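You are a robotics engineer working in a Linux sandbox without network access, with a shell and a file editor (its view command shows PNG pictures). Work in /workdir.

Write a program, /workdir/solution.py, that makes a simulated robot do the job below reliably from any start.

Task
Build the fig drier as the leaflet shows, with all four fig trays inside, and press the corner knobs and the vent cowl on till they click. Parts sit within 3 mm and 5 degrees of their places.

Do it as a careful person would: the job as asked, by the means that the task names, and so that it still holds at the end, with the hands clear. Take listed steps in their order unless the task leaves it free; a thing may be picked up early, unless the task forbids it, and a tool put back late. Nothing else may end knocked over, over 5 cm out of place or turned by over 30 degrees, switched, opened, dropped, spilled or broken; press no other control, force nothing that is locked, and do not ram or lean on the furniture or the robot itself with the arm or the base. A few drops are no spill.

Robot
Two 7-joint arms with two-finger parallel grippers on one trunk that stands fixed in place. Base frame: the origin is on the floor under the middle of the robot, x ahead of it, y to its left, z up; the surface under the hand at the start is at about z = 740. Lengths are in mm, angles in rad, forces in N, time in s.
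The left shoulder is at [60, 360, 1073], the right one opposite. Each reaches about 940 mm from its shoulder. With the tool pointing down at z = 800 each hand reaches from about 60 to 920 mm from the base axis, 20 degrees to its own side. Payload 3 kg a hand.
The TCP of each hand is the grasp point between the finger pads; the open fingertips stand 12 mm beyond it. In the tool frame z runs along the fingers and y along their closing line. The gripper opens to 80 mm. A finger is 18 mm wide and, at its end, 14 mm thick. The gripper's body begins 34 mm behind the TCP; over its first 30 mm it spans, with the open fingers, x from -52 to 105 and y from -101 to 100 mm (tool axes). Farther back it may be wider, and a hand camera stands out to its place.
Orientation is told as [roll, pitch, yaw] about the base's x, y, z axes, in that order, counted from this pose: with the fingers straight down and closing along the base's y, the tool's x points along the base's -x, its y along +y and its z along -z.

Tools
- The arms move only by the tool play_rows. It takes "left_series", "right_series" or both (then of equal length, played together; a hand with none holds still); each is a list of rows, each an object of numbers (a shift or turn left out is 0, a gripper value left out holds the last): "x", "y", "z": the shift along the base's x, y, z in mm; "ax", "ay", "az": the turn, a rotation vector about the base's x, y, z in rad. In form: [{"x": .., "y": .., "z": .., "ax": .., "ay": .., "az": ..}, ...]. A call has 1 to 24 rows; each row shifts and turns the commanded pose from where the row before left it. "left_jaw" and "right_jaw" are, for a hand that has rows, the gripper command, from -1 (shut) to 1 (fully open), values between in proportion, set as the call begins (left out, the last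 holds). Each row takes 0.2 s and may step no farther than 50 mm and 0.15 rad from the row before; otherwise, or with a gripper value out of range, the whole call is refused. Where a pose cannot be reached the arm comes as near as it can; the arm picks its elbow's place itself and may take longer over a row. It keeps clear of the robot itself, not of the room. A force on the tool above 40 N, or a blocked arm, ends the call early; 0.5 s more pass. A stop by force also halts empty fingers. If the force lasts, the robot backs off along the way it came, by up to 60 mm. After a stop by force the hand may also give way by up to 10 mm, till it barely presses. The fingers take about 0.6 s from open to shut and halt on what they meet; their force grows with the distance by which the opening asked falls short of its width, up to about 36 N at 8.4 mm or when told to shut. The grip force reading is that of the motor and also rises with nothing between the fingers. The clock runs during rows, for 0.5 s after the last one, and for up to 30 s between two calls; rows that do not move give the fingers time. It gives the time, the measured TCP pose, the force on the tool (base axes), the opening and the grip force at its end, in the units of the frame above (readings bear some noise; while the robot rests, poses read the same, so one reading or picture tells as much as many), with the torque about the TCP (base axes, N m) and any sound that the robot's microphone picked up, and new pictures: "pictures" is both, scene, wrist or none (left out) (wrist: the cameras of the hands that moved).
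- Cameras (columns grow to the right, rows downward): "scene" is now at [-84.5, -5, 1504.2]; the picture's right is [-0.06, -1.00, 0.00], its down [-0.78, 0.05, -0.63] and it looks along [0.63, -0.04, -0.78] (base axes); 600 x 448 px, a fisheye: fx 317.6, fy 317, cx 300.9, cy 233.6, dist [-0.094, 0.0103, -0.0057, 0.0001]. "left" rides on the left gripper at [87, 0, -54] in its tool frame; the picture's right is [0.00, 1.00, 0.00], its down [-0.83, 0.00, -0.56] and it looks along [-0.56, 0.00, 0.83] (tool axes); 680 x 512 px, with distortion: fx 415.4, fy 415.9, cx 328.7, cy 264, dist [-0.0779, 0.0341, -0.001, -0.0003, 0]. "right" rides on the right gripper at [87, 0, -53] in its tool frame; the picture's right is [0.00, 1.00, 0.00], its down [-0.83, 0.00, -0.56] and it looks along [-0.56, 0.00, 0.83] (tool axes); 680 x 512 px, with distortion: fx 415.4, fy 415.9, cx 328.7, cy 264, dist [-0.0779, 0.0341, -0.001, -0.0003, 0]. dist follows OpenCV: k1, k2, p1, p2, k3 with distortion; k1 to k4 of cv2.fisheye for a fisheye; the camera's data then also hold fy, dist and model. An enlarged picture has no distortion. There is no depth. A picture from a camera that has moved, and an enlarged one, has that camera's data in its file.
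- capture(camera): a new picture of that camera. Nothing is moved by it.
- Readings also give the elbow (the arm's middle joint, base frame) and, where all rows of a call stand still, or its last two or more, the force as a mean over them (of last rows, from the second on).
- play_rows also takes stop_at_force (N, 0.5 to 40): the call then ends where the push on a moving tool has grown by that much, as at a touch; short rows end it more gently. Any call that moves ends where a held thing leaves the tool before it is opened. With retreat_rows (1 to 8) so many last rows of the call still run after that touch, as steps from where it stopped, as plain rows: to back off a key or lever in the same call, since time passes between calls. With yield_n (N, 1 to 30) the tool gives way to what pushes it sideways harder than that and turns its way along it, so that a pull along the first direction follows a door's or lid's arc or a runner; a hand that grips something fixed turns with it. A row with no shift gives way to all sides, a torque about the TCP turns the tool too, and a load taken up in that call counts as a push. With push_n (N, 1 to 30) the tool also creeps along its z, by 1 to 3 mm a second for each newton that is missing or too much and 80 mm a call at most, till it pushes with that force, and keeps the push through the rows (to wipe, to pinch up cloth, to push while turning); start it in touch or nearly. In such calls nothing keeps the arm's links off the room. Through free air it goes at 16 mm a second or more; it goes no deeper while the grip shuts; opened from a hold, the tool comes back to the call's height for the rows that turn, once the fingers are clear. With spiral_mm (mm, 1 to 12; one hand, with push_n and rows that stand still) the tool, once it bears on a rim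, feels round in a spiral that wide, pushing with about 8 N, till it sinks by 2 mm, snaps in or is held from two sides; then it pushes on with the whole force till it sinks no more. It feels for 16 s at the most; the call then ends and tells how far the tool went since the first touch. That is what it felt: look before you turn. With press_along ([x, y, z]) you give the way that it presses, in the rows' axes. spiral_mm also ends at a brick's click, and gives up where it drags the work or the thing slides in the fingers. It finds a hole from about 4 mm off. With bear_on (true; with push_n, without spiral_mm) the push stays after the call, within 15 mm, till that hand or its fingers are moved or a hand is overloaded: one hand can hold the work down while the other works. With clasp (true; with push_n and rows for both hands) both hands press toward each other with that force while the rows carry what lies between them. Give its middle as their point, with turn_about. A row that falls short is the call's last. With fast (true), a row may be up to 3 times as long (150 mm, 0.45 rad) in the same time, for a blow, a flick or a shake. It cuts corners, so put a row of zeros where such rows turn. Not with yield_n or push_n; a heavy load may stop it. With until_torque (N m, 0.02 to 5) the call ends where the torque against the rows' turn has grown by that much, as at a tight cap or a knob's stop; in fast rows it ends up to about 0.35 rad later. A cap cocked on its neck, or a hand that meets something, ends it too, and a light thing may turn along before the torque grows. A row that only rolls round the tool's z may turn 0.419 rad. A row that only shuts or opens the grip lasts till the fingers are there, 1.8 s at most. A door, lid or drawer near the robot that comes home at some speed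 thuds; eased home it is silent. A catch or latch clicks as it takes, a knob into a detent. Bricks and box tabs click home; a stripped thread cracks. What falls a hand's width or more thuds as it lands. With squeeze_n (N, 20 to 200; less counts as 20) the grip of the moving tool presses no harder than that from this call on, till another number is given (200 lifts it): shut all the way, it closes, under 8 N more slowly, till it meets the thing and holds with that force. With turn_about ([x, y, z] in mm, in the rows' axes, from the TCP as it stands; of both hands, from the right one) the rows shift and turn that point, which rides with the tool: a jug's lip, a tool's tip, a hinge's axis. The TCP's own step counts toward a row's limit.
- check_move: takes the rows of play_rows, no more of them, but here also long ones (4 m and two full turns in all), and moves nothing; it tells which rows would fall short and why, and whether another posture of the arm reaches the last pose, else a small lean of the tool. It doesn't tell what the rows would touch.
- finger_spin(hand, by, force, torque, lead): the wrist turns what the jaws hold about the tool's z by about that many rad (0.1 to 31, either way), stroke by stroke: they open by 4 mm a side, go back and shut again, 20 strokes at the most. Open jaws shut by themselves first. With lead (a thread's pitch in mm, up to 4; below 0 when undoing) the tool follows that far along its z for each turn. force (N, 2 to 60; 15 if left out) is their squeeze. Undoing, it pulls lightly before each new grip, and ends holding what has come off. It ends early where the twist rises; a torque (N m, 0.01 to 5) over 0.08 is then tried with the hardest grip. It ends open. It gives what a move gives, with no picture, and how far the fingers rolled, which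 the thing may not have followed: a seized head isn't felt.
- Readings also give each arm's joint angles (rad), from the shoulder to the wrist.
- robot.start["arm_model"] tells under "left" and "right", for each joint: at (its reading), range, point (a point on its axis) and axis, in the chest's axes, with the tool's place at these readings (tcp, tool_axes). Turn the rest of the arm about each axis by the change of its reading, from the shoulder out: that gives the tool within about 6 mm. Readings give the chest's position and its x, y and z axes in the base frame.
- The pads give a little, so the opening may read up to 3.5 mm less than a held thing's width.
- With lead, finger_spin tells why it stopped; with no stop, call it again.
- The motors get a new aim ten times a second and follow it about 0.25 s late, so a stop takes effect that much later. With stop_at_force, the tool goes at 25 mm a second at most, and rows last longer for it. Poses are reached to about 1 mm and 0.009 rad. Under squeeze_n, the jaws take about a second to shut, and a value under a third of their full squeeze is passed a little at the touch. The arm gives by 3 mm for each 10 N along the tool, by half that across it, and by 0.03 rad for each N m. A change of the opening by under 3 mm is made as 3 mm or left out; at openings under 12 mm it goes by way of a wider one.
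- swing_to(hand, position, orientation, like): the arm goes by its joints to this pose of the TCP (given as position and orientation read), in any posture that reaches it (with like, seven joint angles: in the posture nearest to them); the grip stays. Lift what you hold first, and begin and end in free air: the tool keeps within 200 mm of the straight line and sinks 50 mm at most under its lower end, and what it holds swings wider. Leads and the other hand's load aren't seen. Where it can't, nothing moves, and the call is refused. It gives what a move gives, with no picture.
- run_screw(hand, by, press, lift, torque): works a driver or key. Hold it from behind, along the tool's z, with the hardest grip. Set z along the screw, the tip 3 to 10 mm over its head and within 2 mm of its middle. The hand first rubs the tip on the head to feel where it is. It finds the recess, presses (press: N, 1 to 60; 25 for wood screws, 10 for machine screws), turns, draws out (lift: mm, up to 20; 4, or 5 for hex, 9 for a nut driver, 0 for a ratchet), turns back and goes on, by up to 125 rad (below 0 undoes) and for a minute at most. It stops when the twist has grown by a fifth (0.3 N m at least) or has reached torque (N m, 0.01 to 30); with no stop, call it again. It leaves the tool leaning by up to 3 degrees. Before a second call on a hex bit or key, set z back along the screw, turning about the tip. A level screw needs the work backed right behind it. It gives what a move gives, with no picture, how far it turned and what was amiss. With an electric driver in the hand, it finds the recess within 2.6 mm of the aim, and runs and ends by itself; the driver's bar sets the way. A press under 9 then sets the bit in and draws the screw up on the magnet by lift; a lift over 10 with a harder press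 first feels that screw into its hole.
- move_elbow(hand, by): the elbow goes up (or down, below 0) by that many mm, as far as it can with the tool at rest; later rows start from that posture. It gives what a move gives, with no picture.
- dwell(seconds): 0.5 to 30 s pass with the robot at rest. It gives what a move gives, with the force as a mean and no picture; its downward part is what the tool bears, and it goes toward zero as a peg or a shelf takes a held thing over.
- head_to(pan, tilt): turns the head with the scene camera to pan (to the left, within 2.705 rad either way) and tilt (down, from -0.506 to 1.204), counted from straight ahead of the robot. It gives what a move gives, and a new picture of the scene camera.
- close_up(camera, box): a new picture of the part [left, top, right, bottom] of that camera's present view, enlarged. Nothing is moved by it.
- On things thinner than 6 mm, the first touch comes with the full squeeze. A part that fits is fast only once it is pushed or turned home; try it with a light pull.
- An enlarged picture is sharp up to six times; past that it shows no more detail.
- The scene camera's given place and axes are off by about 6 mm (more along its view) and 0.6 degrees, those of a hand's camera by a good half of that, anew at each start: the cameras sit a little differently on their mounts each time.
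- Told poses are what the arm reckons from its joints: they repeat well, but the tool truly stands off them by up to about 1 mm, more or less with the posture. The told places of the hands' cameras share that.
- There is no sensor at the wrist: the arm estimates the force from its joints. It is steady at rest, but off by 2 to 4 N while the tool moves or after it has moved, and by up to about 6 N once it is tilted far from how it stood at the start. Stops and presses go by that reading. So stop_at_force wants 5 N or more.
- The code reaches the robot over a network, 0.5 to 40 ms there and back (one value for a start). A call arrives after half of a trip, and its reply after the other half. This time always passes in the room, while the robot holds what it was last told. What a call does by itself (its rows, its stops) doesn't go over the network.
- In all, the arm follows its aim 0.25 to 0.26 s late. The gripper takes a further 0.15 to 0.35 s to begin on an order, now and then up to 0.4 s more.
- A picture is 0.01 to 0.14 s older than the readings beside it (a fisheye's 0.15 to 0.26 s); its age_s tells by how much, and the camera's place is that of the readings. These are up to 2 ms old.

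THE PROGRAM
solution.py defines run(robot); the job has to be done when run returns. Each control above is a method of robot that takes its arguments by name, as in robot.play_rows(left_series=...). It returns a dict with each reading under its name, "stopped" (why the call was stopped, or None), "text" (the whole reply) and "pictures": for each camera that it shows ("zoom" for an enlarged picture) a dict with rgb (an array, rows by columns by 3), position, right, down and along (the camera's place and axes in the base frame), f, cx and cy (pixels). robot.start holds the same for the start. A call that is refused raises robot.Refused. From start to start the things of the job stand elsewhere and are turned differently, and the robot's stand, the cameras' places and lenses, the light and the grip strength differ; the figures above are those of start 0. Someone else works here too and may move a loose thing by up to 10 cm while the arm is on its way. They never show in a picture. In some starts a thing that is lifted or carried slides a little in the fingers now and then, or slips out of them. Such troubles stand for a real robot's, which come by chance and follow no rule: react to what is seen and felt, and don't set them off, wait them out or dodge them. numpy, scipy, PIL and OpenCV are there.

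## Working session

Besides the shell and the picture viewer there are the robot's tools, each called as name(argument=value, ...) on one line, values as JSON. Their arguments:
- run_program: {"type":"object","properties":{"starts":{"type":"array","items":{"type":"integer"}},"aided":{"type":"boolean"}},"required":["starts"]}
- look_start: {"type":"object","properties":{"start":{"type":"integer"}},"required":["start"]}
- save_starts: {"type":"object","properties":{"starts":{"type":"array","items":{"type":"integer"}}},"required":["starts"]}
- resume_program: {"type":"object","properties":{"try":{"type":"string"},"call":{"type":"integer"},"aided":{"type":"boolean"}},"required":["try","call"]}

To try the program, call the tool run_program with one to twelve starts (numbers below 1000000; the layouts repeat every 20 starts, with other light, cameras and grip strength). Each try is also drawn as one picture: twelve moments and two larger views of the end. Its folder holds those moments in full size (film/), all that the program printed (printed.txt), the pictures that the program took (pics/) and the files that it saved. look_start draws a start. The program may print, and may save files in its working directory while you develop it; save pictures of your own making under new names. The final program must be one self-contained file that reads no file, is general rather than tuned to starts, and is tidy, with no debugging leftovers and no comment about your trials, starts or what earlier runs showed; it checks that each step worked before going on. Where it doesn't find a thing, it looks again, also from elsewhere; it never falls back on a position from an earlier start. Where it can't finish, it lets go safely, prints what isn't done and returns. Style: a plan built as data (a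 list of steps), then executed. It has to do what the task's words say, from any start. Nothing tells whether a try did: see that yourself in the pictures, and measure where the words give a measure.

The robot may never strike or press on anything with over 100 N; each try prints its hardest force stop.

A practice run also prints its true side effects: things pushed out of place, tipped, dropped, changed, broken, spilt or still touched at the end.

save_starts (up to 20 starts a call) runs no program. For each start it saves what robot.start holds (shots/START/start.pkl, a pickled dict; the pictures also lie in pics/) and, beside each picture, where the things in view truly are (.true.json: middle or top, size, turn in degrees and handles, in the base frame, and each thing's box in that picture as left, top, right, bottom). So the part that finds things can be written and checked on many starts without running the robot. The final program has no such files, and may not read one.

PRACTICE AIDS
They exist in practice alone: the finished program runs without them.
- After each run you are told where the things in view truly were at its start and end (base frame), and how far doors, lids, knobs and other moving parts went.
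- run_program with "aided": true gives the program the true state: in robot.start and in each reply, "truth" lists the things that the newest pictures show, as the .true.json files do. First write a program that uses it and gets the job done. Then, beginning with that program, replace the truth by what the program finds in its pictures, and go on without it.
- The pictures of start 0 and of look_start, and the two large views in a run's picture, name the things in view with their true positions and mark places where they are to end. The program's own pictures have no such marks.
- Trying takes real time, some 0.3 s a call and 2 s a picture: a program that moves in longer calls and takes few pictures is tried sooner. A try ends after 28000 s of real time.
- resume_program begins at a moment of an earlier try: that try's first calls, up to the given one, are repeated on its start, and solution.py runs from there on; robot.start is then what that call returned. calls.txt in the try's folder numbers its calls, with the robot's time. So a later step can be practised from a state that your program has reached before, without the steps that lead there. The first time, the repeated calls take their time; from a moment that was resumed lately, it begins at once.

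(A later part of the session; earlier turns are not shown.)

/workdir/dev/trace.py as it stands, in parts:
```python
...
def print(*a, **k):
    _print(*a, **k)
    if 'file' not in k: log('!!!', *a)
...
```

```bash
cd /workdir && cat dev/trace.py dev/x_pinch.py dev/mt.py dev/lc.sh dev/lg.sh dev/off.py; ls runs shots | head -80; du -sh runs; df -h /workdir | tail -1
```

```text
# ======================= development tracer (never part of the final program)
import pickle, os, sys, traceback, time as _time
np.set_printoptions(precision=2, suppress=True, linewidth=200)
_L = open('log.txt', 'w')
_S = dict(calls=0, pics=0, truth={}, last=None, builder=None)
def log(*a):
    print(_S['calls'], *a, file=_L); _L.flush()
def six(T):
    s = step_of(T); return np.r_[s[:3], np.degrees(s[3:])]
def who(n=2, k=2):
    f = sys._getframe(n); out = []
    while f and len(out) < k:
        if f.f_code.co_name not in ('play', 'move', 'call', '<lambda>', 'wrapped_', '<listcomp>', 'fit', '_fit', '<genexpr>', 'go', 'lift'): out.append(f.f_code.co_name)
        f = f.f_back
    return '<'.join(out)
class Spy:
    def __init__(s, r): s.r = r; s.start = r.start; s.Refused = r.Refused
    def __getattr__(s, name):
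        def call(**k):
            r = getattr(s.r, name)(**k); _S['calls'] += 1
            if r.get('truth'): _S['last'] = r['truth']
            if name != 'play_rows' and r.get('heard'): log(name, 'HEARD', r['heard'])
            if name == 'close_up': _S.setdefault('shots', []).append({k: v for k, v in r['pictures']['zoom'].items() if k != 'rgb'})
            if name == 'play_rows':
                h = 'left' if 'left_series' in k else 'right'; rows = k[h + '_series']
                d = np.array([sum(q.get(c, 0) for q in rows) for c in 'xyz'])
                extra = [l for l in r['text'].split('\n') if l.split(':')[0] not in r] + ([('HEARD', r['heard'])] if r.get('heard') else [])
                log(who(), h[0], f"t{r['clock']}", len(rows), np.round(d, 1), '->', r[h + '_position'], r[h + '_orientation'], 'F', r[h + '_wrist_force'], 'w', r[h + '_width'], ('STOP ' + ('touch ' + r['stopped'][11:17] if 'as much as was asked' in r['stopped'] else r['stopped'][:200])) if r['stopped'] else '', extra or '')
            return r
        return call
def draw(sights, poses, tag):
    ims = {}
    for (view, shape, blockers), pose in zip(sights, poses):
        im = ims.setdefault(id(view), np.ascontiguousarray(np.asarray(view.picture['rgb'], np.uint8)[..., ::-1])); t = Trace(view, shape, pose, blockers, 0.6)
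        for p, a in zip(t.pixels, t.agreement()): cv2.circle(im, tuple(np.round(p * 8).astype(int)), 7, (0, 255, 0) if a > .3 else (255, 0, 255), -1, cv2.LINE_AA, 3)
    for i, im in enumerate(ims.values()): cv2.imwrite(f"o{_S['calls']:04d}_{tag}{i}.jpg", im[::-1, ::-1] if im.shape[1] == 680 else im, [cv2.IMWRITE_JPEG_QUALITY, 85])
_adjust, _fit0 = adjust, fit
def name_of(shape): return next((k for k, v in globals().items() if v is shape and k.isupper()), 'DRIER')
def near_truth(shape, pose):
    n = {'BASE': 'drier base', 'DRIER': 'drier base', 'ROOF': 'drier roof', 'TRAY': 'fig tray', 'KNOB': 'corner knob', 'COWL': 'vent cowl', 'FRAME': 'side frame', 'SCREEN': 'fly screen'}.get(name_of(shape))
    T = [t for t in _S['last'] or [] if t['name'] == n]
    if not T: return ''
    c = moved(pose, (6.5, 0, 0)) if n == 'side frame' else pose[:3, 3]
    t = min(T, key=lambda t: np.linalg.norm(c - (*t['centre'][:2], t['foot_top_z'][0])))
    return f"true {t['centre'][:2]} z{t['foot_top_z'][0]} yaw{t['yaw']} tilt{t['tilt']}"
def _fit(views, shape, guess, spread, blockers=(), reaches=COARSE, starts=(None,)):
    pose, q = _fit0(views, shape, guess, spread, blockers, reaches, starts)
    w = who(1, 2)
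    if 'survey' not in w or q > 9:
        log('  fit', w, name_of(shape), f'q={q:.2f}', fmt(six(pose)), 'd', fmt(six(inverse(guess) @ pose)), near_truth(shape, pose))
        if len(views) == 1 and 'calibrate' not in w: draw([(views[0], shape, blockers)], [pose], name_of(shape))
    return pose, q
fmt = lambda v: '[' + ' '.join(f'{x:.1f}' for x in v) + ']'
def report(w, sights, place, u, tr, n=1):
    k = 1 if len(sights) > 1 else 0; P = place(u); U = u.reshape(-1, 6) * [1, 1, 1, 57.3, 57.3, 57.3]
    log('  adj', w, name_of(sights[k][1]), f'n{n} q', ' '.join(f'{agreement_of([t]):.2f}' for t in tr), *map(fmt, U[:2]), 'at', fmt(six(P[k])), *(['rel', fmt(six(inverse(P[0]) @ P[1]))] if k else []), near_truth(sights[k][1], P[k]))
    draw(sights, P, 'm_' + name_of(sights[k][1]))
def adjust_(sights, place, spread, reaches=COARSE, start=None):
    u, tr = _adjust(sights, place, spread, reaches, start)
    w = sys._getframe(1).f_code.co_name
    if w == 'attempt':
        P = place(u); _S.setdefault('attempts', []).append((sights, lambda u, P=P: P, u, tr))
    elif w not in ('fit', '<listcomp>'): report(who(2, 1), sights, place, u, tr)
    return u, tr
fit, adjust = _fit, adjust_
_KINDS = {k.name: k for k in (*ON_TABLE, FRAMES, SCREENS)}
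def plain(x, memo):
    if isinstance(x, Kind): return ('kind', x.name)
    if isinstance(x, Part): return ('part', id(x), {k: plain(v, memo) for k, v in vars(x).items()})
    if isinstance(x, list): return [plain(v, memo) for v in x]
    return x
def live(x, memo):
    if isinstance(x, tuple) and x and isinstance(x[0], str) and x[0] == 'kind': return _KINDS[x[1]]
    if isinstance(x, tuple) and x and isinstance(x[0], str) and x[0] == 'part': return memo.setdefault(x[1], Part(**{k: live(v, memo) for k, v in x[2].items()}))
    if isinstance(x, list): return [live(v, memo) for v in x]
    return x
def state_of(b, number):
    st = dict(number=number, calls=_S['calls'], b={k: plain(v, {}) for k, v in vars(b).items() if k not in ('robot', 'left', 'right')})
    for h in ('left', 'right'):
        a = getattr(b, h); st[h] = {k: plain(v, {}) for k, v in vars(a).items() if k not in ('robot', 'reply', 'lens')}; st[h + 'pic'] = {**a.lens.picture, 'rgb': None}; st[h + 'reply'] = {k: v for k, v in a.reply.items() if k != 'pictures'}
    return st
def dump(b, number): pickle.dump(state_of(b, number), open(f'state{number:02d}.pkl', 'wb'))
_measure = Bench.measure
def measure(self, arm, part):
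    st = pickle.loads(pickle.dumps(state_of(self, 0))); st.update(arm=arm.name, part=self.parts.index(part)); _S['shots'] = st['shots'] = []
    _S['attempts'] = A = []; out = None; w = who(2, 1)
    try:
        out = _measure(self, arm, part); return out
    finally:
        if A:
            key = (lambda a: -agreement_of(a[3][1::2])) if out is None else (lambda a: np.abs(inverse(a[1](0)[0]) @ a[1](0)[1] - out).sum())
            report(w, *min(A, key=key), n=len(A))
        st['truth'] = _S['last']; pickle.dump(st, open('measures.pkl', 'ab')); _S['shots'] = []
Bench.measure = measure
def restore(robot, path):
    st = pickle.load(open(path, 'rb')) if isinstance(path, str) else path; memo = {}
    for h in ('left', 'right'): st[h + 'pic']['rgb'] = np.zeros((512, 680, 3), np.uint8)
    robot.start = {**st['leftreply'], 'pictures': {h: st[h + 'pic'] for h in ('left', 'right')}}
    b = Builder(robot); vars(b).update({k: live(v, memo) for k, v in st['b'].items()})
    for h in ('left', 'right'): st[h].pop('clicks', 0); vars(getattr(b, h)).update({k: live(v, memo) for k, v in st[h].items()})
    _S['calls'] = st['calls']; return b, st['number']
_print = print
def print(*a, **k):
    _print(*a, **k)
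    if 'file' not in k: log('!!!', *a)
def run(robot):
    robot = Spy(robot); t0 = _time.time()
    builder, first = restore(robot, RESUME) if RESUME else (Builder(robot), 0)
    try:
        for number, step in list(enumerate(PLAN))[first:]:
            dump(builder, number); log('=====', number, step[0], f'{_time.time() - t0:.0f}s')
            if number >= STOP: break
            ok = carry_out(builder, *step)
            if number in (0, 3):
                for p in builder.parts: log('   part', p.kind.name, six(p.pose)[[0, 1, 2, 5]], near_truth(p.kind.shape, p.pose))
                log('   mounts', six(builder.left.mount_error), six(builder.right.mount_error), six(builder.head_error))
            if not ok:
                print('FAILED at', number, step[0]); break
        else: print('built')
    except Exception:
        print(traceback.format_exc()[-900:])
def experiment(b, robot):
    arm = b.right
    flat = at(836, -161, 766, math.radians(-5)) @ at(yaw=QUARTER) @ pitched(QUARTER) @ at(z=-70)
    arm.set_jaws(80); views = []
    for yaw in (-0.8, 0.0, 0.9):
        arm.go(arm.looking_at(np.array([836, -161, 766.]), 300, yaw))
        views.append(arm.look(around(at(836, -161, 760), 150)))
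    pose, q = fit(views, SCREEN, flat, (4, 4, 4, .05, .05, .05)); draw([(v, SCREEN, ()) for v in views], [pose] * 3, 'flat')
    print(q, six(pose))
    r = robot.check_move(right_series=[{'x': 300.0}, {'ax': 1.0}])
    print({k: v for k, v in r.items() if k != 'pictures'})
    # near side bar
    side = 1 if moved(pose, (0, 70, 70))[0] < moved(pose, (0, -70, 70))[0] else -1
    p = moved(pose, (0, side * 70.5, 62))
    goal = at(p[0], p[1], p[2] + 12 + 0.5, math.radians(-5) + QUARTER)
    arm.set_jaws(30); arm.go(raised(goal, 120), raised(goal, 20)); arm.settle(raised(goal, 12))
    d = robot.dwell(seconds=2); print('empty', d['right_wrist_force'])
    print(arm.feel((0, 0, -18), 5, stride=1), arm.pose[2, 3] - goal[2, 3])
    arm.look(around(goal, 60, -20)); print(truth_of(robot, 'fly screen'))
    arm.set_jaws(0); print(arm.opening)
    arm.look(around(goal, 120, -20)); print(truth_of(robot, 'fly screen'))
    arm.lift(30, 3); arm.look(around(goal, 120, 0)); print(arm.opening, truth_of(robot, 'fly screen'))
    d = robot.dwell(seconds=5); print('held', d['right_wrist_force'], d['right_moment'])
    arm.look(around(goal, 120, 0)); print(arm.opening, truth_of(robot, 'fly screen'))
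    arm.go(at(-60, 0, 60) @ arm.pose, stride=20); arm.go(arm.pose @ pitched(0.7), stride=20)
    arm.look(around(arm.pose, 160, 0)); print(arm.opening, truth_of(robot, 'fly screen'))
    d = robot.dwell(seconds=10)
    arm.look(around(arm.pose, 160, 0)); print(arm.opening, truth_of(robot, 'fly screen'))
import sys,glob,cv2,numpy as np
# mt.py run cols scale n1 n2 ... (overlay numbers, or pN for raw picture N, or fN for film frame)
run=glob.glob('/workdir/runs/'+sys.argv[1]+'*')[0];cols=int(sys.argv[2]);sc=float(sys.argv[3]);ims=[]
for a in sys.argv[4:]:
    fs=sorted(glob.glob(f'{run}/pics/{int(a[1:]):03d}_*.png') if a[0]=='p' else glob.glob(f'{run}/film/{int(a[1:]):02d}*.png') if a[0]=='f' else glob.glob(f'{run}/o{int(a):04d}_*.jpg'))
    for f in fs:
        im=cv2.imread(f)
        if a[0]=='p' and im.shape[1]==680: im=im[::-1,::-1]
        im=cv2.resize(im,(680,512)).copy();cv2.putText(im,f.split('/')[-1],(4,16),0,.55,(255,255,0),2);ims.append(im)
while len(ims)%cols: ims.append(0*ims[0])
cv2.imwrite('/workdir/pics/m.png',cv2.resize(np.vstack([np.hstack(ims[i:i+cols]) for i in range(0,len(ims),cols)]),None,fx=sc,fy=sc,interpolation=cv2.INTER_AREA))
#!/bin/bash
# lc.sh run fromcall tocall [grep]
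awk -v a=$2 -v b=$3 '$1>=a && $1<=b' /workdir/runs/$1*/log.txt | grep -E "${4:-.}" | sed -E 's/\] F \[/ F[/; s/, / /g; s/ +/ /g; s/stopped in //; s/; the commanded pose.*//' | cut -c1-${W:-210}
#!/bin/bash
# lg.sh run from to [grep]
sed -n "/===== $2 /,/===== $3 /p" /workdir/runs/$1*/log.txt | grep -E "${4:-.}" | sed -E 's/\] F \[/ F[/; s/, / /g; s/ +/ /g; s/ t[0-9.]+ / /' | cut -c1-${W:-230}
import glob,json,sys
for f in sorted(glob.glob('/workdir/src/*.py')): exec(compile(open(f).read(),f,'exec'))
np.set_printoptions(precision=2,suppress=True,linewidth=170)
def load(path):
    path=path[:-4] if path.endswith('.png') else path
    p=json.load(open(path+'.json')); p['rgb']=cv2.imread(path+'.png')[...,::-1].copy()
    for k in ('position','right','down','along'): p[k]=np.array(p[k],float)
    return p
def overlay(view,items,flip=True):
    im=np.clip(view.image,0,255).astype(np.uint8)[...,::-1].copy()
    for it in items:
        t=Trace(view,it[0],it[1],it[2] if len(it)>2 else (),0.6)
        for p,a in zip(t.pixels,t.agreement()): cv2.circle(im,tuple(np.round(p*8).astype(int)),9,(0,255,0) if a>.3 else (255,0,255),-1,cv2.LINE_AA,3)
    return cv2.resize(im[::-1,::-1] if flip else im,(680,512))
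def save(ims,path='/workdir/pics/m.png',cols=2,sc=1):
    ims=list(ims)
    while len(ims)%cols: ims.append(0*ims[0])
    cv2.imwrite(path,cv2.resize(np.vstack([np.hstack(ims[i:i+cols]) for i in range(0,len(ims),cols)]),None,fx=sc,fy=sc,interpolation=cv2.INTER_AREA))
def six(T): return np.r_[T[:3,3],np.degrees(Rotation.from_matrix(T[:3,:3]).as_rotvec())]
runs:
002_start1
003_start0
004_start0
005_start0
006_start0
007_start0
007_start1
007_start10
007_start12
007_start17
007_start9
008_start10
009_start0
010_start0
011_start0
012_start0
013_start0
014_start0
015_start0
015_start1
015_start2
015_start3
015_start4
015_start5
015_start6
015_start7
016_start5

shots:
0
1
10
11
12
13
14
15
16
17
18
19
2
3
4
5
6
7
8
9
1.1G	runs
/dev/vda        252G  2.6G   79G   4% /
```

View /workdir/start0/pics/000_scene.png

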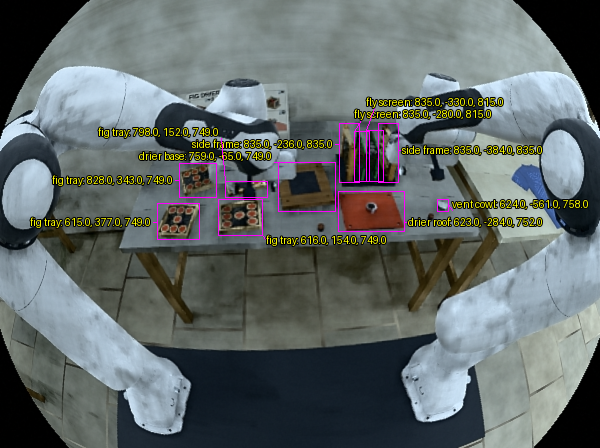

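```bash
cd /workdir && python3 -V && python3 -c "import numpy,scipy,cv2;print(numpy.__version__,scipy.__version__,cv2.__version__)"; cut -c1-900 runs/016_start5/printed.txt | head -8; ls runs/015_start1/o*COWL* runs/015_start7/o*KNOB* | head -40; cp -r src src_v2
```

```text
Python 3.13.15
2.3.5 1.16.1 4.12.0
0.48162198066711426 [ 830.97 -230.44  764.64  -65.79   71.38   65.86]
{'stopped': None, 'text': 'right hand would fall short: row 1, 2 (row 1: the arm is stretched; short by 274.0 mm and 0.0 rad; no clear posture reaches the last pose from here)', 'right hand would fall short': 'row 1, 2 (row 1: the arm is stretched; short by 274.0 mm and 0.0 rad; no clear posture reaches the last pose from here)', 'truth': [{'name': 'drier base', 'centre': [659.0, 9.0, 749.0], 'size': [216.0, 180.0, 18.0], 'yaw': -90.0, 'tilt': 0, 'foot_top_z': [740.0, 758.0]}, {'name': 'side frame', 'centre': [659.0, 86.0, 831.0], 'size': [29.0, 160.0, 174.0], 'yaw': 90.0, 'tilt': 0, 'foot_top_z': [744.0, 918.0]}, {'name': 'side frame', 'centre': [660.0, -68.0, 831.0], 'size': [29.0, 160.0, 174.0], 'yaw': -90.0, 'tilt': 0, 'foot_top_z': [744.0, 918.0]}, {'name': 'fly screen', 'centre': [836.0, -161.0, 766.0], 'size': [154.0, 8.0, 140.0], 'yaw': -5.0, 'tilt': 90, 'foot_top_z': [762.0, 770
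empty [-0.3, 0.6, 0.6]
True 3.0913132753830723
[{'centre': [836.0, -161.0, 766.0], 'foot_top_z': [762.0, 770.0], 'yaw': -5.0, 'tilt': 90}, {'centre': [726.0, 9.0, 828.0], 'foot_top_z': [758.0, 898.0], 'yaw': 90.0, 'tilt': 0}]
13.0
[{'centre': [836.0, -161.0, 766.0], 'foot_top_z': [762.0, 770.0], 'yaw': -5.0, 'tilt': 90}, {'centre': [726.0, 9.0, 828.0], 'foot_top_z': [758.0, 898.0], 'yaw': 90.0, 'tilt': 0}]
13.0 [{'centre': [836.0, -161.0, 795.0], 'foot_top_z': [791.0, 800.0], 'yaw': -5.0, 'tilt': 90}, {'centre': [726.0, 9.0, 828.0], 'foot_top_z': [758.0, 898.0], 'yaw': 90.0, 'tilt': 0}]
runs/015_start1/o0476_COWL0.jpg
runs/015_start1/o0479_COWL0.jpg
runs/015_start1/o0486_m_COWL0.jpg
runs/015_start1/o0486_m_COWL1.jpg
runs/015_start1/o0493_m_COWL0.jpg
runs/015_start1/o0493_m_COWL1.jpg
runs/015_start7/o0356_KNOB0.jpg
runs/015_start7/o0359_KNOB0.jpg
runs/015_start7/o0367_KNOB0.jpg
runs/015_start7/o0376_KNOB0.jpg
runs/015_start7/o0378_KNOB0.jpg
runs/015_start7/o0380_KNOB0.jpg
runs/015_start7/o0382_KNOB0.jpg
runs/015_start7/o0384_KNOB0.jpg
runs/015_start7/o0386_KNOB0.jpg
runs/015_start7/o0393_m_KNOB0.jpg
runs/015_start7/o0400_KNOB0.jpg
runs/015_start7/o0409_KNOB0.jpg
runs/015_start7/o0411_KNOB0.jpg
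runs/015_start7/o0418_m_KNOB0.jpg
runs/015_start7/o0429_KNOB0.jpg
runs/015_start7/o0432_KNOB0.jpg
runs/015_start7/o0439_m_KNOB0.jpg
runs/015_start7/o0439_m_KNOB1.jpg
runs/015_start7/o0445_m_KNOB0.jpg
runs/015_start7/o0445_m_KNOB1.jpg
runs/015_start7/o0449_m_KNOB0.jpg
runs/015_start7/o0449_m_KNOB1.jpg
runs/015_start7/o0454_m_KNOB0.jpg
runs/015_start7/o0454_m_KNOB1.jpg
runs/015_start7/o0458_m_KNOB0.jpg
runs/015_start7/o0458_m_KNOB1.jpg
runs/015_start7/o0465_m_KNOB0.jpg
runs/015_start7/o0465_m_KNOB1.jpg
runs/015_start7/o0469_m_KNOB0.jpg
runs/015_start7/o0469_m_KNOB1.jpg
runs/015_start7/o0475_m_KNOB0.jpg
runs/015_start7/o0475_m_KNOB1.jpg
runs/015_start7/o0479_m_KNOB0.jpg
runs/015_start7/o0479_m_KNOB1.jpg
```

```bash
cd /workdir && python3 dev/mt.py 015_start1 2 0.8 479 486 && cp pics/m.png pics/a.png && python3 dev/mt.py 015_start7 2 0.8 376 386 && python3 -c "
import cv2,numpy as np
cv2.imwrite('pics/m.png',np.vstack([cv2.imread('pics/a.png'),cv2.imread('pics/m.png')]))"
```

```text
(no output)
```

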